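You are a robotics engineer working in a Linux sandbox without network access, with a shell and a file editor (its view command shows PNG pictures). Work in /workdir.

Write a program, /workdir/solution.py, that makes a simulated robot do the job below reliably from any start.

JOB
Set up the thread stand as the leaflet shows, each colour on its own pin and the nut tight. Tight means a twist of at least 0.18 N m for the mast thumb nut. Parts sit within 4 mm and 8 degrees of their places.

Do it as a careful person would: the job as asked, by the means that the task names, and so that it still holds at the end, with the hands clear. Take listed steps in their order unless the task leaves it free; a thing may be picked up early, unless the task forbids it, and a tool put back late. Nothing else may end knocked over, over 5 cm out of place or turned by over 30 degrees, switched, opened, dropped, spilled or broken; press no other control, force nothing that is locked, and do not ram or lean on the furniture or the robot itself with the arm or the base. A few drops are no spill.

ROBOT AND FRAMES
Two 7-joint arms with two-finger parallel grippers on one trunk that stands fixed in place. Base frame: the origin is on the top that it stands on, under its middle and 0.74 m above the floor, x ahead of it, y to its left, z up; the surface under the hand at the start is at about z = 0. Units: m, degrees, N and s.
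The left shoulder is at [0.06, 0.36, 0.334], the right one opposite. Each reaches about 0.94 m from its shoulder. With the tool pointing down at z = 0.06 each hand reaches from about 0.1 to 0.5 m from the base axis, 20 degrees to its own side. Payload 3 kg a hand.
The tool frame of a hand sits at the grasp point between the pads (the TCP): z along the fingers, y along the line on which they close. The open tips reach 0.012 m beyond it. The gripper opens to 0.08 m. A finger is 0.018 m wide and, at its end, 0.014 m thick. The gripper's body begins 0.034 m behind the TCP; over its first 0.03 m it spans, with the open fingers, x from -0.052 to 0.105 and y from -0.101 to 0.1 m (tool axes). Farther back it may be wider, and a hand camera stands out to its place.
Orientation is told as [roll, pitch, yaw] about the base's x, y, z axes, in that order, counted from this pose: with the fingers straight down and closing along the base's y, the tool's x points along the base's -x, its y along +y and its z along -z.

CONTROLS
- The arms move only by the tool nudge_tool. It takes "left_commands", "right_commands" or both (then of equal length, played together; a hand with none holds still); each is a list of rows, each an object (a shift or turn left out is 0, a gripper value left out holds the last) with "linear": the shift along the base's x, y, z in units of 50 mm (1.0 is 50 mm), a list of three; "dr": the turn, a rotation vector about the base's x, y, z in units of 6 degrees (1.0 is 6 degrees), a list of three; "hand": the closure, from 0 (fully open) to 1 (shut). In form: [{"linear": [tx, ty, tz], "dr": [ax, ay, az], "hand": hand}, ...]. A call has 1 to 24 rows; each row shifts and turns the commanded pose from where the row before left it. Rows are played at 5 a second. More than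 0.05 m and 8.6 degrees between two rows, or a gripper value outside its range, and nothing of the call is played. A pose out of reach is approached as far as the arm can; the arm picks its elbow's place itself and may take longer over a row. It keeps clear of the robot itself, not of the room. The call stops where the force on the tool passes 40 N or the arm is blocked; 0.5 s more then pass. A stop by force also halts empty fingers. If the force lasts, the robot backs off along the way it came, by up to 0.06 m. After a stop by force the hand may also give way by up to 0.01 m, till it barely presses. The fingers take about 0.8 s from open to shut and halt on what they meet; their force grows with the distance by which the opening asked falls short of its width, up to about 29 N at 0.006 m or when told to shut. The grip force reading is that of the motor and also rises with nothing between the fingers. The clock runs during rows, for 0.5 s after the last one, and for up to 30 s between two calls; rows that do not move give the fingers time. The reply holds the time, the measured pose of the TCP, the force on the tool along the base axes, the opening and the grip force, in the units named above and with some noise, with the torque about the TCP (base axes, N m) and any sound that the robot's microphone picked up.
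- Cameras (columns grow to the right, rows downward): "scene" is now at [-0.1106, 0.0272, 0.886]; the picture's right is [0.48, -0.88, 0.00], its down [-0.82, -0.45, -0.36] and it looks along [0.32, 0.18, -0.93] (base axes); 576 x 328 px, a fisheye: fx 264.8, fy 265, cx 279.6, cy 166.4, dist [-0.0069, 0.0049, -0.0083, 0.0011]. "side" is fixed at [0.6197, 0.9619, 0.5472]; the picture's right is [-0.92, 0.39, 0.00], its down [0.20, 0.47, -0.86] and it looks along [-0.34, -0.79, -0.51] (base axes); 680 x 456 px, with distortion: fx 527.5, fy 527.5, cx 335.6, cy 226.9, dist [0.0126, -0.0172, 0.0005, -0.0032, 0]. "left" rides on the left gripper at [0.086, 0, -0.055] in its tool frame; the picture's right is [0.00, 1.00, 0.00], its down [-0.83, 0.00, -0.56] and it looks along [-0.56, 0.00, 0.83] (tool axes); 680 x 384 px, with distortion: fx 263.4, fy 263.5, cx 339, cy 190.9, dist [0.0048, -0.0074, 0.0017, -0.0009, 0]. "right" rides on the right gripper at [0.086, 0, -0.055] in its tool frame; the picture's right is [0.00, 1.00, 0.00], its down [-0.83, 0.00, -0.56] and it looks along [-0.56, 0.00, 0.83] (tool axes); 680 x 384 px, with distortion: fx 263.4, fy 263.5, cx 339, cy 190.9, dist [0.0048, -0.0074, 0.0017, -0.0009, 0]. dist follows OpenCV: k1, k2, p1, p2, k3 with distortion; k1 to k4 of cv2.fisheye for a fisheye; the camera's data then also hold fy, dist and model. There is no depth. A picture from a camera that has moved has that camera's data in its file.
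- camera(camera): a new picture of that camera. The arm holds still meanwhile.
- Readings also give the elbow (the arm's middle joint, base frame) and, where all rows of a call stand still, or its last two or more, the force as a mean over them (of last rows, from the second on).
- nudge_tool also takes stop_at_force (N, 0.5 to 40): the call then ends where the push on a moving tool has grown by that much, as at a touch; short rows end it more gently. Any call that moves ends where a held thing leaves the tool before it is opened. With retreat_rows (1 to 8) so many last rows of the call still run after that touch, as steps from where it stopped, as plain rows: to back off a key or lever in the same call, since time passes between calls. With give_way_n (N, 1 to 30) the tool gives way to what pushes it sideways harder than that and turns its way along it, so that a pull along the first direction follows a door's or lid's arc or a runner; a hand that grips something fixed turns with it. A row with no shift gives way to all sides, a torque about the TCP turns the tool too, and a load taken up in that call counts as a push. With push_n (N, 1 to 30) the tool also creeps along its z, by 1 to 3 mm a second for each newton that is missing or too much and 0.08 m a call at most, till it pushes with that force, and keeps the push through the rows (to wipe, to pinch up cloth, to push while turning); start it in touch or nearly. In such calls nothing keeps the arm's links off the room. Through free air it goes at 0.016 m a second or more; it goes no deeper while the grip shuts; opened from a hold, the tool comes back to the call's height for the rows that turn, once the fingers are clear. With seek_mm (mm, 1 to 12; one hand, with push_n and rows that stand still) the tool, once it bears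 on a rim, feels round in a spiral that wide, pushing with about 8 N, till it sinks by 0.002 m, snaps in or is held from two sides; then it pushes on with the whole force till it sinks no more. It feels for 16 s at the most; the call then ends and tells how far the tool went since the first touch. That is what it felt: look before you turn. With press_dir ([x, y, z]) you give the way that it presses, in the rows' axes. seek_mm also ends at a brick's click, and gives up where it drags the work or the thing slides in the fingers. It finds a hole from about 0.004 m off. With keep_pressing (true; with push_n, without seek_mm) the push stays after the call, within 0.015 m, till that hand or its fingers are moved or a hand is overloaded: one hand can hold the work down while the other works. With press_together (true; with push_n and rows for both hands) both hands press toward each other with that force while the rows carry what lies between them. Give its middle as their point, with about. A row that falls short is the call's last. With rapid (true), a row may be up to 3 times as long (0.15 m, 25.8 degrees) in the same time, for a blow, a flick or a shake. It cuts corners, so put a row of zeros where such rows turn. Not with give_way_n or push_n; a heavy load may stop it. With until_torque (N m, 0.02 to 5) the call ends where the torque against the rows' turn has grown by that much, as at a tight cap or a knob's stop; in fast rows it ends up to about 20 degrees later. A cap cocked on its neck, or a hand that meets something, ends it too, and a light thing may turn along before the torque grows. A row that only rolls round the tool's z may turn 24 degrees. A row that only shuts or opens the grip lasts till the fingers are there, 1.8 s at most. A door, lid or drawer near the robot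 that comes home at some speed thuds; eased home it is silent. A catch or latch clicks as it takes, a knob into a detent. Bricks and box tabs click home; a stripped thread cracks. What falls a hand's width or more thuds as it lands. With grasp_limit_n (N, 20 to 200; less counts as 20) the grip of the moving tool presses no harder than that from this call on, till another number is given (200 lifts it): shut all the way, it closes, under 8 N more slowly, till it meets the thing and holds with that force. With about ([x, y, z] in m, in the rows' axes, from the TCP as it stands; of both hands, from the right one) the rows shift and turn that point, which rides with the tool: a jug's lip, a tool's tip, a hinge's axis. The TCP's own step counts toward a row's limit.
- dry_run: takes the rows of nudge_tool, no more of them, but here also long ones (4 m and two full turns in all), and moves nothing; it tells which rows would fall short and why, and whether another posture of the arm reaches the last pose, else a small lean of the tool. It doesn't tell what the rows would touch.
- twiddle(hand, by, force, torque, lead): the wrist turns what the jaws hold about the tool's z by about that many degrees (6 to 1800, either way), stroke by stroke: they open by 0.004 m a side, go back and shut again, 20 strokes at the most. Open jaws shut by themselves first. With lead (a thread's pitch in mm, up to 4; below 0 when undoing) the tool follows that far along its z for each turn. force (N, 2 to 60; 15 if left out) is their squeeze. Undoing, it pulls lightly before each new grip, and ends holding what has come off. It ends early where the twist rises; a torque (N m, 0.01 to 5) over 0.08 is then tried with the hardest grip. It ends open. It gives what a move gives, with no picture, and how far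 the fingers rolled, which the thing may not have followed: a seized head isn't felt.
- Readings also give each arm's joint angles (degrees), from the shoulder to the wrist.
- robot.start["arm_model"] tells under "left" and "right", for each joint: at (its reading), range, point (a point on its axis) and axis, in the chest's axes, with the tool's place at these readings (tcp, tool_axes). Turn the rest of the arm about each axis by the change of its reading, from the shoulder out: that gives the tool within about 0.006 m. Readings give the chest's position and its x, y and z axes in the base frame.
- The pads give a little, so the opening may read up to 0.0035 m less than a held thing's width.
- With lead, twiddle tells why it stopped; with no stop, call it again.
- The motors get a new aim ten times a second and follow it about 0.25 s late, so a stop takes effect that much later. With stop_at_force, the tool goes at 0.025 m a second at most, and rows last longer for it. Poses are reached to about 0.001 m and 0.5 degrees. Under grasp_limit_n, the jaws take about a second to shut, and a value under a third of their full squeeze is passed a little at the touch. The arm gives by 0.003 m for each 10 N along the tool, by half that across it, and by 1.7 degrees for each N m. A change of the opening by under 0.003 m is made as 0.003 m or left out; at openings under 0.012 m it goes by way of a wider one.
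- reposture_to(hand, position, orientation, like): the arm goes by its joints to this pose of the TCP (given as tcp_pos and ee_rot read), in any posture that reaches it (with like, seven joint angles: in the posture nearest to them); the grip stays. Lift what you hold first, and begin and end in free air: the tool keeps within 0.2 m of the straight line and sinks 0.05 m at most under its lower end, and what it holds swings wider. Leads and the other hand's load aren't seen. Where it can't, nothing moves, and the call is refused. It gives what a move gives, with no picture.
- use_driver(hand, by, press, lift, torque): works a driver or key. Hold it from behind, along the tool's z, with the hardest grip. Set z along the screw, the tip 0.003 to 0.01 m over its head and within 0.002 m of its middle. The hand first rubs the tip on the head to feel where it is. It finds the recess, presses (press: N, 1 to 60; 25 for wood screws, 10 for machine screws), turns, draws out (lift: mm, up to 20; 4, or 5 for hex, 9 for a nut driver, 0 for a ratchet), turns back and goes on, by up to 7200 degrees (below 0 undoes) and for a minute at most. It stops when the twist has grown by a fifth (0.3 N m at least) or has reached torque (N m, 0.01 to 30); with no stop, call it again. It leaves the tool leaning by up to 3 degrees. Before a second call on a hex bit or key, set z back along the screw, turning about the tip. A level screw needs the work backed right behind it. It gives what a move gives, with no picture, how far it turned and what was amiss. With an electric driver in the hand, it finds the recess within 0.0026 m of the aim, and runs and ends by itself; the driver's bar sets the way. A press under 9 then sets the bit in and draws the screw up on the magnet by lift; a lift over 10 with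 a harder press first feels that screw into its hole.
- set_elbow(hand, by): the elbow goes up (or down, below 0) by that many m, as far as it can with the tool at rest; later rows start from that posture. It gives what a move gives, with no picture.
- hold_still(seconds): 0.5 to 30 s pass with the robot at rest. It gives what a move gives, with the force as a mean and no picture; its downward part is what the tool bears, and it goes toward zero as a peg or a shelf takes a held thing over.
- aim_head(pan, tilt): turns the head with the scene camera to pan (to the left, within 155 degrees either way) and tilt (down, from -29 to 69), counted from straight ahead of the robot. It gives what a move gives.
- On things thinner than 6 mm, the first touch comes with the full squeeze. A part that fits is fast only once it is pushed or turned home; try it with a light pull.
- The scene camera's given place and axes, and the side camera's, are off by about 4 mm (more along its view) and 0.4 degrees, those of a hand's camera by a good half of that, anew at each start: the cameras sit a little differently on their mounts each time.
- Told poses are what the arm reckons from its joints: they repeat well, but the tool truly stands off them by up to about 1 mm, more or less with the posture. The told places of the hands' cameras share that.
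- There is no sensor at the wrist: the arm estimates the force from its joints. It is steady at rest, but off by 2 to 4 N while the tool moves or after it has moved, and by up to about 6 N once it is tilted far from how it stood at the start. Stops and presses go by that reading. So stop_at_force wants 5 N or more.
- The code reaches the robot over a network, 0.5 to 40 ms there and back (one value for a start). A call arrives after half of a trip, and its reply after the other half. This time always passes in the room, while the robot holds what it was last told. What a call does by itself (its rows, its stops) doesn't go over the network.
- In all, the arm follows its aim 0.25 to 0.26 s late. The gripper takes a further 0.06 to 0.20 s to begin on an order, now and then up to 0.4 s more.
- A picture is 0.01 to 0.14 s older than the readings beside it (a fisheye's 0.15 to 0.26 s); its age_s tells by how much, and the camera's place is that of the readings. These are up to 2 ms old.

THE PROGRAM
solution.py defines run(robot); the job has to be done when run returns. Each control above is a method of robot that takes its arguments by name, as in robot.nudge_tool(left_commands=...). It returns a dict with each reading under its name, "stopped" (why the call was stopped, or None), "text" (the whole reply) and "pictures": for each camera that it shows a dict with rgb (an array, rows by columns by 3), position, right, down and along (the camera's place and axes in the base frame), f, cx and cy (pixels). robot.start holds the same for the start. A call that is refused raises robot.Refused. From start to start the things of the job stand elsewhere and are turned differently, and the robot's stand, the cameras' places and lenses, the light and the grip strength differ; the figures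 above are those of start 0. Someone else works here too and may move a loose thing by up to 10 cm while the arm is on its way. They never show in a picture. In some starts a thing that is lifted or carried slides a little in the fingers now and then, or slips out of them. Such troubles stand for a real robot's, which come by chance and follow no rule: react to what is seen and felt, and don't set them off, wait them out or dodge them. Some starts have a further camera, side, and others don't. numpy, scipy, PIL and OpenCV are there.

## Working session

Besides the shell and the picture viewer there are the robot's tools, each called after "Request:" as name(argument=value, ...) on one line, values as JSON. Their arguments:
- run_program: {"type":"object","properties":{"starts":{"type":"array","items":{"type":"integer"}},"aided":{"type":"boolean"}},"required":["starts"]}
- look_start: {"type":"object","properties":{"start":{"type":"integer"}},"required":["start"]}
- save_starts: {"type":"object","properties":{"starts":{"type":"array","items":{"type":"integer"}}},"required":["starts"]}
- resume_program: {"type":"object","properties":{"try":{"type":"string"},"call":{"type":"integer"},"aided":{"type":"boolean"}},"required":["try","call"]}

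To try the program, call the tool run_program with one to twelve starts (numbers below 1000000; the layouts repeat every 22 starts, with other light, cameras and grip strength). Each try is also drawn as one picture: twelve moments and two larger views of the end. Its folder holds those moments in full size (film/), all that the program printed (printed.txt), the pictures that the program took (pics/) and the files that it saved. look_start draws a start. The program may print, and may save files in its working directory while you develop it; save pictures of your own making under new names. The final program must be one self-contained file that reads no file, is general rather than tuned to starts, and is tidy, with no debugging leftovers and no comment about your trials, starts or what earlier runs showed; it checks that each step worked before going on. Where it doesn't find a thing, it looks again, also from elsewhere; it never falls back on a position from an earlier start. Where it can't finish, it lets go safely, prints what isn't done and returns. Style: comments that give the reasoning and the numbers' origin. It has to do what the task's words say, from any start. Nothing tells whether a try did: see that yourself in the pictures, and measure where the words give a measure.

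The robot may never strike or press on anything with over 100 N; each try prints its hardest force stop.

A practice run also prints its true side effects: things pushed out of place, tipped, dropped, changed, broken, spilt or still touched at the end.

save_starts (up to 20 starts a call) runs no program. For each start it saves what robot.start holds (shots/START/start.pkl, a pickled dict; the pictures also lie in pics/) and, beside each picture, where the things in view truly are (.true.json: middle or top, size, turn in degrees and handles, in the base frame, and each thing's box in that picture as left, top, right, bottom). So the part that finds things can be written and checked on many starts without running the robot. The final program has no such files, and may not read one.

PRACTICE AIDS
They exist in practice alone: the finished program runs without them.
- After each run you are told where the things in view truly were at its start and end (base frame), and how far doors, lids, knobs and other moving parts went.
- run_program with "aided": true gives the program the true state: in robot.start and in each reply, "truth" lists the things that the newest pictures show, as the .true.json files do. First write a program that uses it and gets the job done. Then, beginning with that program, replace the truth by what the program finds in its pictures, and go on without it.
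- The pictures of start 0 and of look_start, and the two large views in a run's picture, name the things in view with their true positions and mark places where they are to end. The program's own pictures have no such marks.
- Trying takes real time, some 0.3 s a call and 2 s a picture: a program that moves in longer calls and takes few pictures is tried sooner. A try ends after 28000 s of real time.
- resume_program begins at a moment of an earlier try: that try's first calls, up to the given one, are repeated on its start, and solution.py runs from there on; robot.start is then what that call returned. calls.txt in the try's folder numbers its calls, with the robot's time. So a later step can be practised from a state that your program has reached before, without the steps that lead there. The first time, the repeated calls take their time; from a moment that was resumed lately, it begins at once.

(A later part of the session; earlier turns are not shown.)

View /workdir/pics/m.png

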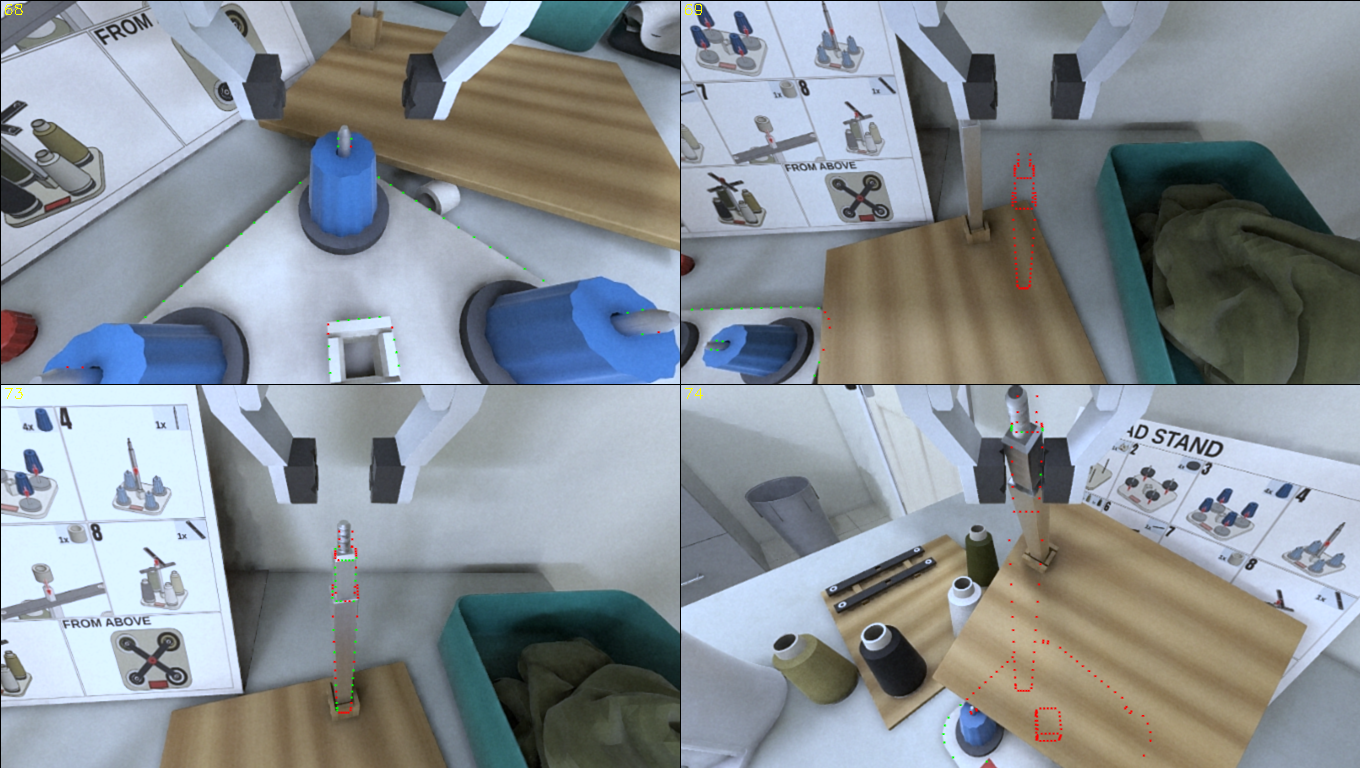

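```bash
cd /workdir; ls dev dev/src; wc -l dev/src/*.py
```

```text
dev:
base.py
blind1.py
build.py
dbg.py
ed.py
fake.py
key.sh
kin.py
lib.py
lint.py
mont.py
off0.pkl
offl.py
par.pkl
par2.pkl
room.py
s1.py
s2.py
s3.py
s4.py
shapefit.py
src
t1.py
t10.py
t11.py
t12.py
t13.py
t14.py
t15.py
t2.py
t3.py
t4.py
t5.py
t6.py
t7.py
t8.py
t9.py
tools.py

dev/src:
1_geom.py
2_shapes.py
3_vision.py
4_search.py
5_arm.py
6_room.py
7_grips.py
8_rig.py
9a_watch.py
9b_job.py
   140 dev/src/1_geom.py
   180 dev/src/2_shapes.py
   249 dev/src/3_vision.py
   153 dev/src/4_search.py
   133 dev/src/5_arm.py
   257 dev/src/6_room.py
   153 dev/src/7_grips.py
   187 dev/src/8_rig.py
   260 dev/src/9a_watch.py
   431 dev/src/9b_job.py
  2143 total
```

```bash
cd /workdir/dev; cat src/9b_job.py
```

```text
# ------------------------------------------------------------------- the job

HOVER = 0.012  # a part is aimed from this far over its pin
# Where to try, in units of a seat's play along the tool's x and y. The camera judges x worst.
MISSES = [(0, 0), (1, 0), (-1, 0), (2, 0), (-2, 0), (0, 1), (0, -1)]
SHORT = 7 * MM  # a part may stop so far short on its pin: the fingertips reach 4 mm below a guide arm
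STARTED = 5 * MM  # the nut is on its thread once it is so far down the stud
LET_FALL = 6 * MM  # the most that a part is let fall onto the table
BRUSH = 4 * MM  # the step by which the room asked for is lessened, where there is no other way
HAND_SPAN = 0.17  # a part further off than this is in no hand's way
GOOD_ENOUGH = 3.3  # the cost of a plan that needs no bettering
TWIST, LEAST_TWIST = 0.3, 0.22  # N m: asked for, and accepted; the job wants 0.18

Plan = namedtuple('Plan', 'cost way hand part width takes seat goals tips')


class Unfinished(Exception):
    """The job can't go on."""


class Job(Watch):
    def __init__(self, robot):
        super().__init__(robot)
        self.tried = Counter()  # a way that has failed gives way to others
        self.origin = None  # where the load was taken from
        self.tight = False

    # ---- choosing what to do

    def effort(self, hand, part, options, cloud, level=0.0):
        """The cost of this hand's best stance for one of the options; infinite if it has none."""
        idle = other_hand(hand)
        planner = Planner(self.world, hand, self.parked.get(idle, self.posture(idle)), part)
        stances = planner.stances(options, cloud, level, enough=1)
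        return stances[0][0] if stances else np.inf

    def can_take(self, part, holds):
        takes = [take for _, _, width, tools in holds for take in pick_options(self.world, part, tools, width)]
        return any(self.effort(hand, part, takes, hand_points(0.08)[::5]) < np.inf for hand in HANDS)

    def best_plan(self, part, holds, seat, goals, tips=(0,), to_beat=np.inf):
        """The cheapest way to take the part in one of the holds and put it at one of the goal poses."""
        best, (drop, level) = None, (seat.drop, goals[0][2, 3] + seat.entry) if seat else (LET_FALL, 0)
        for cost, hold, width, tools in holds:
            if cost + 1 > to_beat:
                break
            takes = pick_options(self.world, part, tools, width)
            puts = takes and place_options(self.world, part, goals, hold, width, drop, tips)
            cloud = np.r_[hand_points(width)[::5], carry(inverse(hold), part.shape.bulk)]
            for hand in HANDS if puts else ():
                way = part.shape, *np.round(part.middle[:2] / 0.04), hand, round(cost, 2), hold[0, 2] > 0, width
                if self.tried[way] > 1 + self.world.brush / BRUSH:  # other means come before a third try
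                    continue
                across = ramp(part.middle[1] * (1 if hand == 'right' else -1), 0.05, 0.35)  # into the other arm's half
                total = cost + 1.5 * self.tried[way] + 0.3 * (hand != self.hand) + 3 * across
                if total < to_beat:
                    total += self.effort(hand, part, takes, cloud)
                if total < to_beat:
                    total += self.effort(hand, part, puts, cloud, level)
                if total < to_beat:
                    best, to_beat = Plan(total, way, hand, part, width, takes, seat, goals, tips), total
        return best

    def poses_on(self, seat):
        return [self.place_of(seat) @ spin for spin in spins(SPINS.get(seat.shape, 36))]

    def direct_plan(self, part, seat, to_beat=np.inf):
        holds = grips(part)
        if seat.shape is NUT:  # it is turned about the tool's own axis
            holds = [grip for grip in holds if grip[1][2, 2] < -0.999]
        return self.best_plan(part, holds, seat, self.poses_on(seat), to_beat=to_beat)

    def pairs(self, seats):
        """Which loose parts may go to which of these seats."""
        parts = self.loose(seats[0].shape)
        if seats[0].shape is not CONE:
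            return [(part, seats[0]) for part in parts]
        which, where = linear_sum_assignment([[thread_misfit(part, seat.name) for seat in seats] for part in parts])
        return [(parts[index], seats[other]) for index, other in zip(which, where)]

    def choose(self, seats):
        """The easiest part first: that clears the way for the others. If there is no other way, the
        hand may brush the bin or the dish, which are light and give way by those few mm; and at the
        bottom of a move, it is left to the controller how near the robot's own parts it may come."""
        pairs, best = self.pairs(seats), None
        for self.world.brush in np.arange(4) * BRUSH:
            for part, seat in pairs:
                best = self.direct_plan(part, seat, best.cost if best else np.inf) or best
                if best and best.cost < GOOD_ENOUGH:
                    break
            for detour, (part, seat) in product((self.staging_plan, self.clearing_plan), pairs):
                best = best or detour(part, seat)
            if best:
                return best
        # The least sure one may lie otherwise than it seemed to: it is sought anew.
        self.world.forget(min((part for part, _ in pairs), key=lambda part: part.score))
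        raise Mishap(f'no way is found to take a {seats[0].shape.name}')

    def free_spots(self, part):
        """Places on the mast's board or on the bare table beside it, the roomiest first."""
        base, board = self.known(BASE)[0], self.world.floors[1:]
        spots = np.array([(x, y, 0.0) for x in np.arange(0.2, 0.53, 0.02)
                          for y in np.arange(self.world.rest.pose[1, 3] - 0.08, base.pose[1, 3] + 0.05, 0.02)])
        off_board = plane_distances(spots, board)[:, 0, [0, 1, 3, 4]].max(axis=1)
        spots[:, 2] = np.where(off_board < 0, BOARD_TOP, 0)
        spots = spots[abs(off_board) > part.shape.radius + 0.01]
        room = plane_distances(spots + UP * 4 * MM, self.world.obstacles(part)).max(axis=2).min(axis=1)
        off_shoulder = cdist(spots[:, :2], [arm.shoulder[:2] for arm in self.world.arms.values()]).min(axis=1)
        cramped = ramp(off_shoulder, 0.34, 0.31)  # there the elbow can't fold enough for a hand that points down
        order = np.argsort(-np.minimum(room, 0.1) + 0.1 * np.hypot(spots[:, 0] - 0.38, spots[:, 1]) + 0.05 * cramped)
        chosen = []
        for spot in spots[order][room[order] > part.shape.radius + 0.015]:
            if all(np.linalg.norm(spot - other) > 0.05 for other in chosen):
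                chosen.append(spot)
        return chosen[:6]

    def righting_plan(self, part, spot):
        """Stand the part up at the spot; or, from its head, lay it on its side there."""
        if tilt(part.pose) > 150 * DEG and part.shape in FALLEN:
            sides = [shifted(side, spot) for side in resting_poses(part.shape, FALLEN[part.shape][:1])]
            return self.best_plan(part, grips(part), None, [side @ spin for side in sides[::2] for spin in spins(2)])
        return self.best_plan(part, grips(part), None, standing_poses(spot), TIPS.get(part.shape, (0,)))

    def staging_plan(self, part, seat):
        """A part that no one grip brings to its seat is first put down where one does. If it
        can't be stood up at once, it is laid in the open, facing a way from which it can."""
        def cost_from(frame, planner, aim):
            real, part.pose = part.pose, frame
            onward, part.pose = planner(part, aim), real
            return onward.cost if onward else np.inf

        holds = [grip for grip in any_grips(part) if pick_options(self.world, part, grip[3], grip[2])]
        if not self.can_take(part, grips(part) + holds):
            return None
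        spots = []
        for spot in self.free_spots(part):
            if cost_from(pose(spot), self.direct_plan, seat) < np.inf:
                spots.append(spot)
                plan = self.righting_plan(part, spot)
                if plan:
                    return plan
        for spot in spots if holds else ():
            goals = np.array(lying_poses(part, spot))
            costs = np.array([cost_from(goal, self.righting_plan, spot) for goal in goals])
            plan = costs.min() < np.inf and self.best_plan(part, holds, None, goals[costs < costs.min() + 2])
            if plan:
                return plan
        return None

    def clearing_plan(self, part, seat):
        """If it is loose neighbours that keep the hand from the part, the nearest is moved away."""
        others = [other for shape in (NUT, SPACER, HOLDER, PAD, CONE) for other in self.loose(shape)
                  if other is not part and distance(other.pose, part.pose) < HAND_SPAN]
        everything, self.world.parts = self.world.parts, [known for known in self.world.parts if known not in others]
        would_help = others and (self.direct_plan(part, seat) or self.staging_plan(part, seat))
        self.world.parts = everything
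        for other in sorted(others, key=lambda other: distance(other.pose, part.pose)) if would_help else ():
            for spot in self.free_spots(other):
                plan = np.linalg.norm(spot - part.middle) > HAND_SPAN + 0.02 and self.righting_plan(other, spot)
                if plan:
                    return plan
        return None

    # ---- taking and putting

    def take(self, plan):
        """Look from the station and again from just over the part, so that a part that is being
        moved shows as two pictures that disagree; then grip it and lift it."""
        part, planned = plan.part, plan.part.pose
        top = carry(planned, part.shape.bulk)[:, 2].max()
        self.use(plan.hand)
        self.width = plan.width
        self.release()
        hold = inverse(planned) @ self.approach(plan.takes, level=top)
        views, above = [], self.tool
        for last in (False, True):
            if not views or not inside(carry(self.tool, LENS[None]), self.world.cloths)[0]:
                views.append(self.look())
                self.watch(views[-1])
            others = self.in_view(part)
            if distance(part.pose, planned) < 6 * MM:
                settle(part, views, others, self.world)
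            moved = distance(part.pose, planned) > 6 * MM or angle_between(part.pose[:3, 2], planned[:3, 2]) > 6 * DEG
            newest, shown = support(part, views[-1:], others, slack=2)
            if part.score < (FOUND if moved else GONE) or (shown > 0.3 and newest < GONE / 2):
                self.world.forget(part)
                raise Mishap(f'a {part.shape.name} is not where it was')
            tool = part.pose @ hold  # a part that tilts a little more than it seemed to may take the hand too low
            tool = shifted(tool, UP * max(0, 1.5 * MM - room_left(carry(tool[None], self.cloud), self.world.floors)[0]))
            room = room_left(carry(leg(self.tool, tool, 0.015), self.cloud), self.world.obstacles(part)).min()
            if moved or room < 0:
                raise Mishap(f'things have changed round a {part.shape.name}')
            goal = tool if last else between(tool, above, ramp(top + 0.024, tool[2, 3], above[2, 3]))
            if not self.feel_to(goal) and distance(self.tool, goal) > 3 * MM:
                raise Mishap(f'the hand met something on its way down to a {part.shape.name}')
        self.set_gap(0)
        if abs(self.gap - plan.width) > 0.25 * plan.width + 3 * MM:
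            self.release()
            raise Mishap(f'the jaws did not get hold of a {part.shape.name}')
        self.grasp = self.hold = centred(part.shape, inverse(part.pose) @ self.tool)
        if part.shape is NUT and distance(part.pose, self.place_of(self.seats[-1])) < self.seats[-1].entry:
            self.unscrew()
        self.load, self.origin = part, part.pose
        if not self.feel_to(shifted(self.tool, above[:3, 3] - tool[:3, 3]), force=20):
            self.feel_to(tool)
            self.release()
            raise Mishap(f'the {part.shape.name} does not come free')

    def put_down(self, goals, tips):
        part = self.load
        tool = self.approach(place_options(self.world, part, goals, self.hold, self.width, LET_FALL, tips))
        view = self.look()
        view.screens = np.r_[view.screens, part.solids()]
        self.watch(view)
        if room_left(carry(leg(self.tool, tool, 0.015), self.cloud), self.world.obstacles(part)).min() < 0:
            raise Mishap('the spot is no longer free')
        self.feel_to(shifted(tool, UP * 0.015))
        self.feel_to(shifted(tool, -UP * 2 * MM), 2 * MM)
        self.release()
        if tilt(part.pose) < 30 * DEG:  # it falls square onto its foot
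            part.pose = levelled(part.pose)
        part.pose = shifted(part.pose, UP * (lowest(Part(part.shape, goals[0])) + SAG - lowest(part)))
        self.feel_to(shifted(self.tool, UP * 0.03))

    def aimed(self, seat, end, height, miss=(0, 0)):
        """The tool pose that holds the load at a height over its seat; end tells how it is turned."""
        tool = self.carrier(seat).pose @ at_height(end, seat.local[2, 3] + height) @ self.hold
        across = tool[:3, 1] * [1, 1, 0]
        return shifted(tool, seat.play * (miss[0] * np.cross(UP, across) + miss[1] * across))

    def look_from_aside(self, seat):
        """The load hides its pin, so the first picture is taken from a step aside."""
        here, solids = self.tool, self.world.obstacles(self.load)
        asides = [shifted(here, here[:3, 1] * [1, 1, 0] * step) for step in (0.03, -0.03, 0.015, -0.015, 0)]
        room = room_left(carry(np.array(asides), self.cloud), solids)
        self.feel_to(asides[np.minimum(room, 0.01).argmax()])
        view = self.look_at_load()
        self.watch(view)
        self.track(seat, [view])
        self.feel_to(here)
        return view

    def aim(self, seat, end, aside):
        """Hover over the pin till a picture shows load and pin in line."""
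        for _ in range(4):
            hover = self.aimed(seat, end, seat.entry + HOVER)
            if np.linalg.norm((hover - self.tool)[:2, 3]) > 0.015:
                raise Mishap(f'the seat of the {seat.name} has moved')
            if not self.feel_to(at_height(hover, max(hover[2, 3], self.tool[2, 3]))) or not self.feel_to(hover):
                raise Mishap(f'the {seat.name} met something over its seat')
            self.track(seat, [aside, self.look_at_load()])
            if distance(self.aimed(seat, end, seat.entry + HOVER), self.tool) < 2 * MM:
                return
        raise Mishap(f'the {seat.name} does not come to rest over its seat')

    def height_over(self, seat):
        return (inverse(self.place_of(seat)) @ self.load.pose)[2, 3]

    def lower(self, seat, height, step, **options):
        """Go along the seat's axis till the load is at this height over it."""
        shift = self.place_of(seat)[:3, 2] * (height - self.height_over(seat))
        self.move(leg(self.tool, shifted(self.tool, shift), step), **options)

    def thread(self, seat, end, miss):
        """Lower the load onto its pin, as far as the hand can follow. False if it has met the rim instead."""
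        self.feel_to(self.aimed(seat, end, seat.entry + 3 * MM, miss))
        self.lower(seat, seat.entry - 5 * MM, 2 * MM, stop_at_force=TOUCH)
        if seat.shape is NUT:
            return self.start_thread(seat)
        least = end[2, 3] - seat.local[2, 3]
        for options in [{'stop_at_force': TOUCH}] + [{'stop_at_force': 12, 'give_way_n': 3}] * 3:  # if it binds, the pin guides the hand
            before = self.height_over(seat)
            if least + SHORT < before < seat.entry - 2 * MM:
                self.lower(seat, least - MM, GENTLE, **options)
            if 'give_way_n' in options and self.height_over(seat) > before - 2 * MM:
                break
        return self.height_over(seat) < max(least, seat.drop) + SHORT

    def start_thread(self, seat):
        """A light push while it turns centres the nut on the stud's tip and starts the thread."""
        spare = self.world.arms[self.hand].limits[1, 6] - self.posture(self.hand)[6] - 15 * DEG
        rows = int(np.clip(spare / (12 * DEG), 1, 20))
        self.nudge([{'dr': [0, 0, -2]}] * rows, push_n=5)
        if self.height_over(seat) < seat.entry - STARTED:
            return True
        self.lower(seat, seat.entry + HOVER, 0.01, stop_at_force=TOUCH)
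        self.nudge([{'dr': [0, 0, 2]}] * rows)
        return False

    def bring(self, seat):
        """Take the load to its seat and lower it on."""
        part = self.load
        options = place_options(self.world, part, self.poses_on(seat), self.hold, self.width, seat.drop)
        wound_back = (lambda posture: posture[6]) if seat.shape is NUT else None
        tool = self.approach(options, level=self.place_of(seat)[2, 3] + seat.entry, extra_cost=wound_back)
        end = inverse(self.carrier(seat).pose) @ tool @ inverse(self.hold)
        aside = self.look_from_aside(seat)
        for miss in MISSES:
            self.aim(seat, end, aside)
            if self.thread(seat, end, miss):
                return
            print(f'The {seat.name} has met the rim of its seat.')
        self.feel_to(shifted(self.tool, UP * HOVER))
        raise Mishap(f'the {seat.name} does not go on')

    def put_on(self, seat):
        part = self.load
        try:
            self.bring(seat)
        except Mishap as mishap:
            if self.load or np.linalg.norm((part.pose - self.place_of(seat))[:2, 3]) > 0.008 or seat.shape is NUT:
                raise
            print(f'It may have fallen into place: {mishap}.')
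            self.world.parts.append(self.world.lost.pop(part.shape))
        self.release()
        seat.part = part
        if seat.shape is NUT:
            self.tighten(seat)
        self.check(seat)

    def tighten(self, seat):
        """Run the nut down stroke by stroke, with the tool on the stud's axis, up to the twist."""
        place = self.place_of(seat)
        height = (inverse(place) @ seat.part.pose)[2, 3] + GRIPS[NUT][0][0] * MM
        self.feel_to(pose(place[:3, 3] + height * place[:3, 2], self.tool[:3, :3]))
        for _ in range(8):  # a call makes about 2.5 turns, and the stud has 6 left
            stopped = self.call('twiddle', hand=self.hand, by=1800, lead=1.0, torque=TWIST) or ''
            slipping = re.search(r'at about ([0-9.]+) N m', stopped)
            self.tight = 'rose to the torque' in stopped or bool(slipping) and float(slipping[1]) >= LEAST_TWIST
            if self.tight or 'nothing' in stopped:
                break
        self.set_gap(0.05)

    def unscrew(self):
        """A nut that has stuck short of its seat is taken off, to be started anew."""
        self.tight = False
        for _ in range(5):
            self.call('twiddle', hand=self.hand, by=-1800, lead=-1.0, force=40)
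            if self.gap < self.width + 3 * MM:  # the jaws stay shut on what has come off
                return
        raise Unfinished('the nut has stuck on its thread')

    def check(self, seat):
        """Draw the hand off and see that the part is home; if not, it counts as loose again."""
        part, place = seat.part, self.place_of(seat)
        part.pose = place
        top = place[2, 3] + max(seat.entry, part.shape.height)
        self.feel_to(at_height(self.tool, max(self.tool[2, 3], top + 0.024)), force=12)
        views = [self.look()]
        self.track(seat, views)
        if not self.sits(seat, views):
            views += self.views_round(place[:3, 3], 0.22)
            self.track(seat, views)
            if not self.sits(seat, views):
                seat.part = None
                if part.score < FOUND:
                    self.world.forget(part)
                raise Mishap(f'the {seat.name} is not home')

    # ---- the whole

    def set_aside(self):
        """Put the load down on a free spot, standing if the grip allows it or else as it hangs; or back."""
        part = self.load
        spots = self.free_spots(part)
        for goals, tips in ([(standing_poses(spot), TIPS.get(part.shape, (0,))) for spot in spots]
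                            + [(lying_poses(part, spot), (0,)) for spot in spots] + [([self.origin], (0,))]):
            try:
                self.put_down(goals, tips)
            except Mishap as mishap:
                print(f'Elsewhere: {mishap}.')
            if not self.load:
                return
        raise Unfinished(f'there is nowhere to put the {part.shape.name}')

    def deliver(self, plan):
        for tries_left in (2, 1, 0):
            try:
                return self.put_on(plan.seat) if plan.seat else self.put_down(plan.goals, plan.tips)
            except Mishap as mishap:
                if not self.load or not tries_left:
                    raise
                print(f'Once more: {mishap}.')
        return None

    def do_step(self, seats):
        for _ in range(10 + 4 * len(seats)):
            wanting = [seat for seat in seats if seat.part is None]
            if not wanting:
                return
            try:
                self.world.margins[:] = MARGINS
                if self.astray:
                    self.hunt_stand()
                shape = wanting[0].shape
                self.hunt(shape, len(wanting) if shape is CONE else 1)  # the colours are told apart by comparing them
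                plan = self.choose(wanting)
                self.tried[plan.way] += 1
                self.take(plan)
                self.deliver(plan)
            except Mishap as mishap:
                print(f'Once more: {mishap}.')
                if self.load:
                    self.set_aside()
        if any(seat.part is None for seat in seats):
            raise Unfinished('the tries are used up')

    def do(self):
        self.survey()
        for seats in self.steps:
            self.do_step(seats)

    def finish(self):
        """Let go of any load, get both hands clear, and say what isn't done."""
        for action in (self.set_aside, self.park):
            try:
                if self.load or action == self.park:
                    action()
            except (Unfinished, Mishap) as reason:
                print(f'At the end: {reason}.')
        left = [seat.name for seat in self.seats if seat.part is None] + ['tightening the nut'] * (not self.tight)
        print(f'Not done: {", ".join(left)}.' if left else 'The thread stand is set up, and its nut is tight.')


def run(robot):
    job = Job(robot)
    try:
        job.do()
    except (Unfinished, Mishap) as reason:
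        print(f'Stopping: {reason}.')
    job.finish()
```

```bash
cd /workdir/dev; cat src/9a_watch.py
```

```text
# ------------------------------------------------------------- keeping watch

# In the order in which they are searched for: what is tall hides what is low.
COUNTS = {BASE: 1, MAST: 1, CONE: 4, HOLDER: 4, ARM: 2, PAD: 4, NUT: 1, SPACER: 1}
GONE = 0.3  # a part that the picture supports less than this is not where it was
STRIPS = {'right': (-0.42, -0.22, -0.02), 'left': (0.08, 0.3, 0.52)}  # y of the overview's pictures
# The threads, on a cone's shoulder: brightness against the table, and blue against green.
THREADS = {'black cone': (0.19, 1.05), 'green cone': (0.29, 0.61), 'khaki cone': (0.66, 0.71), 'white cone': (0.9, 1.0)}
SHOULDER = Shape.circle(18.5, 101.6, count=24)[0]
# How far a part may be from where it is thought to be: in the jaws (tool's axes), the mast in its
# socket, and a part on its pin.
IN_HAND = [1.5 * MM, MM, 1.5 * MM, 0.5 * DEG, 2 * DEG, DEG]
IN_SOCKET = [1.5 * MM, 1.5 * MM, 0.7 * MM, 0.5 * DEG, 0.5 * DEG, 2 * DEG]
ON_PIN = [1.5 * MM, 1.5 * MM, 4 * MM, DEG, DEG, 4 * DEG]
# Where fits begin (mm): for a load, along the tool's x and z; for the mast's top, along its x and y.
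SLIDES = [(0, 0), (0, 4), (4, 0), (-4, 0), (0, -4), (0, 8), (0, 14), (0, 20), (0, 27), (0, 34)]
SWAYS = [(0, 0), (2.5, 0), (-2.5, 0), (0, 2.5), (0, -2.5)]


def around(point, reach):
    return point[0] - reach, point[0] + reach, point[1] - reach, point[1] + reach


def thread_misfit(cone, name):
    level, blue = np.median(cone.tints, axis=0) if cone.tints else THREADS[name]
    return (np.log(level / THREADS[name][0]) / 0.3) ** 2 + ((blue - THREADS[name][1]) / 0.08) ** 2


class Watch(Rig):
    """Finds the parts, and keeps track of them."""

    def __init__(self, robot):
        super().__init__(robot)
        self.steps = leaflet()
        self.seats = [seat for step in self.steps for seat in step]
        self.overviews = 0
        self.astray = False  # the stand has been missed at its place

    def known(self, shape):
        return [part for part in self.world.parts if part.shape is shape]

    def loose(self, shape):
        return [part for part in self.known(shape) if all(seat.part is not part for seat in self.seats)]

    def carrier(self, seat):
        return self.known(seat.carrier)[0]

    def place_of(self, seat):
        return self.carrier(seat).pose @ seat.local

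    def in_view(self, part):
        """What may hide a part; a load is among each picture's own screens."""
        return [other for other in self.world.parts + self.world.screens if other is not part and other is not self.load]

    def relocate(self, part, frame):
        """All that is on the stand moves with the base, and what is on the mast with that."""
        change = frame @ inverse(part.pose)
        for seat in self.seats:
            if seat.part and part.shape in (BASE, seat.carrier):
                seat.part.pose = change @ seat.part.pose
        part.pose = frame

    def views_from(self, stations):
        """A picture from each list of alternative tool poses, as far as the arm gets there."""
        views = []
        for tools in stations:
            try:
                self.go_to_any(tools)
                views.append(self.look())
            except Mishap as mishap:
                print(f'A picture is left out: {mishap}')
        return views

    def overview(self, hand, pitch):
        """Pictures of this hand's half of the table, from other places each time."""
        dx, dy = -0.05 * np.sin(2.4 * self.overviews), 0.06 * np.sin(1.3 * self.overviews)
        x = 0.5 - 0.18 * pitch / 20 + dx
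        self.use(hand)
        self.set_gap(0.08)
        strips = sorted(STRIPS[hand], key=lambda y: abs(y - self.tool[1, 3]))
        return self.views_from([[viewpoint((x + ahead, share * y + dy, 0), 0.41 - pitch * MM + higher, pitch=pitch)
                                 for share in (1, 0.85) for ahead in (0, 0.05) for higher in (0, 0.03)]
                                for y in strips])

    def overviews_by_both(self):
        """Steeply down, which shows the flat parts best; aslant, for the tall ones; and back toward the robot."""
        pitches = (20, 0, 40)
        rows = [{pitch: self.overview(hand, pitch) for pitch in sorted(pitches)} for hand in (self.hand, other_hand(self.hand))]
        self.overviews += 1
        return [view for pitch in pitches for row in rows for view in row[pitch]]

    def views_round(self, point, away):
        """Two pictures of a spot, with the hand turned far apart; or, near the robot, from over either side."""
        return self.views_from([[viewpoint(point, away + more, side * yaw) for more in (0, 0.05, 0.1) for yaw in (60, 80, 40, 20)]
                                + [viewpoint(point + [0.03, side * aside, 0], 0.35, pitch=34) for aside in (0.12, 0.06)]
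                                for side in (1, -1)])

    def find(self, shape, views, area=TABLE):
        """Add those parts of a shape that are missing, as far as the pictures show them."""
        count, others, found = COUNTS[shape] - len(self.known(shape)), self.in_view(None), []
        if shape in (CONE, ARM):  # these are laid out on the left: those pictures first, to save time
            views = sorted(views, key=lambda view: view.camera is not self.cameras['left'])
        # A leaning part is sought only near where one was lost. In a single picture, too much passes for one.
        for tilts in filter(None, [(0,), FALLEN.get(shape), area != TABLE and LEANING.get(shape)][:len(views)]):
            doubt = shape is NUT and tilts is FALLEN[NUT]  # from afar, a nut on its side passes for a standing one
            if count and (doubt or sum(part.score > SURE for part in found) < count):
                found = distinct(found + search(shape, count, views, others, self.world, area, tilts))[:count]
        if found and shape in self.world.lost:
            found[0].tints = self.world.lost.pop(shape).tints
        for part in found:  # seen from afar, a part may seem to be sunk into the table
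            sunk = min(0, room_left(carry(part.pose[None], part.shape.bulk), self.world.floors)[0])
            part.pose = shifted(part.pose, -UP * sunk)
        self.world.parts += found
        for view in views if shape is CONE else []:
            self.note_threads(view)

    def note_threads(self, view):
        for cone in self.loose(CONE):
            spots = carry(cone.pose, SHOULDER)
            spots = spots[view.sees(spots, solids_of(self.world.parts))]
            if len(spots) > 8 and tilt(cone.pose) < 20 * DEG:
                rgb = np.median(view.colours(spots), axis=0) + 1
                cone.tints.append((rgb.mean() / view.light, rgb[2] / rgb[1]))

    def calibrate(self, away, views):
        """Fit each camera's offset on its mount, together with the base, which it sees from two more
        sides for this. Those pictures are added to the views."""
        base = self.known(BASE)[0]
        for hand in (self.hand, other_hand(self.hand)):
            self.use(hand)
            for view in self.views_round(base.middle, away):
                self.watch(view)
                views.append(view)
            own = [view for view in views if view.camera is self.cameras[hand]]
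            fit(base, own, self.in_view(base), LEVEL, (8, 6, 4, 3, 2, 2),
                prior=at_height(levelled(base.pose), 0), camera=self.cameras[hand])

    def find_mast(self, views):
        """Its rest stands at the back, well to the right of the base. Straight edges of other things
        may pass for it, so it has to be borne out from two more sides."""
        area, refuted = (0.3, TABLE[1], TABLE[2], self.known(BASE)[0].pose[1, 3] - 0.12), []
        for _ in range(3):
            for mast in search(MAST, 1, views, self.world.parts + refuted, self.world, area):
                self.use('right')
                near, rest = self.views_round(mast.middle, 0.28), Part(RACK, mast.pose)
                if near and settle(mast, near, self.world.parts + [rest], self.world)[0] > FOUND:
                    self.world.parts.append(mast)
                    self.world.furnish(mast)
                    return
                refuted.append(mast)

    def survey(self):
        """Find the base and calibrate on it; find the mast, which tells where the furniture is;
        calibrate from nearer by; and find the rest."""
        for self.hand in HANDS:  # a hand may start close to the wall or low over the mast
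            self.feel_to(pose([min(self.tool[0, 3], 0.5), self.tool[1, 3], 0.29], self.tool[:3, :3]))
        self.use(other_hand(self.hand))
        while not self.known(MAST):
            if self.overviews == 3:
                raise Unfinished('the base or the mast was not found')
            views = self.overviews_by_both()
            of_base = views.copy()
            self.find(BASE, views)
            if self.known(BASE):
                self.calibrate(0.38, of_base)  # from there, the hand is over all that might be in the way
                self.find_mast(sorted(views, key=lambda view: view.tool[2, 2]))  # the slanting views first
        self.calibrate(0.25, of_base)
        for _ in range(2):
            for shape in COUNTS:
                self.find(shape, views)
            if len(self.world.parts) == sum(COUNTS.values()) or self.overviews > 1:
                break
            views = self.overviews_by_both()

    def hunt(self, shape, wanted):
        """Look for a part where it was lost; and all over the table, if fewer are at hand than are wanted."""
        if shape in self.world.lost:
            spot = self.world.lost[shape].middle * [1, 1, 0]
            spot[0] = np.clip(spot[0], 0.2, 0.5)
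            self.use('left' if spot[1] > 0 else 'right')
            self.set_gap(0.08)
            above = [viewpoint(spot + [ahead, 0, 0], away, pitch=34) for away in (0.33, 0.38) for ahead in (0, 0.05)]
            self.find(shape, self.views_from([above]) + self.views_round(spot, 0.3), around(spot, 0.2))
        for _ in range(2):
            if len(self.loose(shape)) < wanted:
                self.find(shape, self.overviews_by_both())
        if len(self.loose(shape)) < wanted:
            raise Unfinished(f'a {shape.name} was not found')

    def hunt_stand(self):
        """Look all over the table for the base, which takes along all that is on it."""
        base, self.astray = self.known(BASE)[0], False
        others = [part for shape in COUNTS for part in self.loose(shape) if part is not base]
        for again in search(BASE, 1, self.overviews_by_both(), others, self.world):
            self.relocate(base, again.pose)

    def watch(self, view):
        """Follow those loose things in the picture that someone has moved."""
        for part in [part for shape in COUNTS for part in self.loose(shape) if part is not self.load]:
            if distance(part.pose, view.pose) > 0.42:
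                continue
            others = self.in_view(part)
            score, shown = best_fit(Part(part.shape, part.pose), [view], others, [(part.pose, LEVEL, 0)], (5, 3, 2), 1.3)
            if shown > 0.5 and score < GONE + 0.1:
                for again in search(part.shape, 1, [view], others, self.world, around(part.middle, 0.13)):
                    if again.score > score + 0.25:
                        self.relocate(part, again.pose)
        self.note_threads(view)

    def sighting(self, part, views, starts, spread, needed=True):
        """Where close pictures show a part of the stand; None if they show too little of it."""
        probe, trials = Part(part.shape, None), [(start, spread, 0) for start in starts]
        score, shown = best_fit(probe, views, self.in_view(part), trials, (8, 5, 3, 2, 2), 1.5, enough=0.75)
        if needed and score < GONE and shown > 0.3 * len(views):
            self.astray = True
            raise Mishap(f'the {part.shape.name} is not where it was')
        return probe.pose if score > GONE and shown > 0.25 else None

    def track(self, seat, views):
        """Fit the base to close pictures; and for a seat on the mast, which has play in its socket,
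        also the mast. Once a guide arm hides it, that arm's middle tells where its top is."""
        base = self.known(BASE)[0]
        frame = self.sighting(base, views, [levelled(base.pose)], LEVEL, needed=seat.carrier is BASE)
        if frame is not None:
            self.relocate(base, frame)
        if seat.carrier is MAST:
            socket, *arms = [other for other in self.seats[:self.seats.index(seat)] if other.shape in (MAST, ARM)]
            upright = self.place_of(socket)
            mark, start = (arms[-1].part, upright @ arms[-1].local) if arms else (socket.part, upright)
            sways = [pose(np.array([x, y, 0]) * MM, about_z(yaw * DEG)) for yaw in (0, 2.5, -2.5) for x, y in SWAYS]
            frame = self.sighting(mark, views, [start @ sway for sway in sways], IN_SOCKET)
            if frame is not None:
                self.relocate(socket.part, shifted(upright, (frame - start)[:3, 3]) if arms else frame)

    def look_at_load(self):
        """A picture, from which the load's place in the jaws is measured: it may have slid."""
        view, tool = self.look(), self.tool
        # The foam pads squash; the fingers' own pads give 1.4 mm on them.
        part = Part(PAD.squeezed(self.gap + 1.4 * MM, self.grasp[:3, 1]) if self.load.shape is PAD else self.load.shape, None)
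        slides = [pose(np.array([x, 0, z]) * MM, about_y(angle * DEG))
                  for angle in (0, 8, -8, 16, -16) for x, z in SLIDES]
        holds = [self.grasp, self.hold] + [self.grasp @ inverse(slide) for slide in slides[1:]]
        trials = [(tool @ inverse(hold), (tool[:3, :3], IN_HAND), 0.05 * (index == 0)) for index, hold in enumerate(holds)]
        self.load.score, _ = best_fit(part, [view], [], trials, (8, 5, 3, 2, 2), slack=1.5, enough=SURE)
        if part.score < GONE:
            raise Mishap(f'the {part.shape.name} is not seen in the jaws')
        self.load.pose, self.hold = part.pose, inverse(part.pose) @ tool
        view.screens = np.r_[view.screens, part.solids()]
        return view

    def sits(self, seat, views):
        """Fit the seat's part, at any height on its pin. True if it is home."""
        part, place = seat.part, self.place_of(seat)
        trials = [(shifted(place, UP * height), ON_PIN, 0.1 * (height == 0))
                  for height in np.arange(0, seat.entry, 5 * MM)]
        score, _ = best_fit(part, views, self.in_view(part), trials, (6, 4, 3, 2), 1.5, enough=SURE)
        if score < GONE or distance(part.pose, place) > 4 * MM:
            return False
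        part.pose = place
        return True
```

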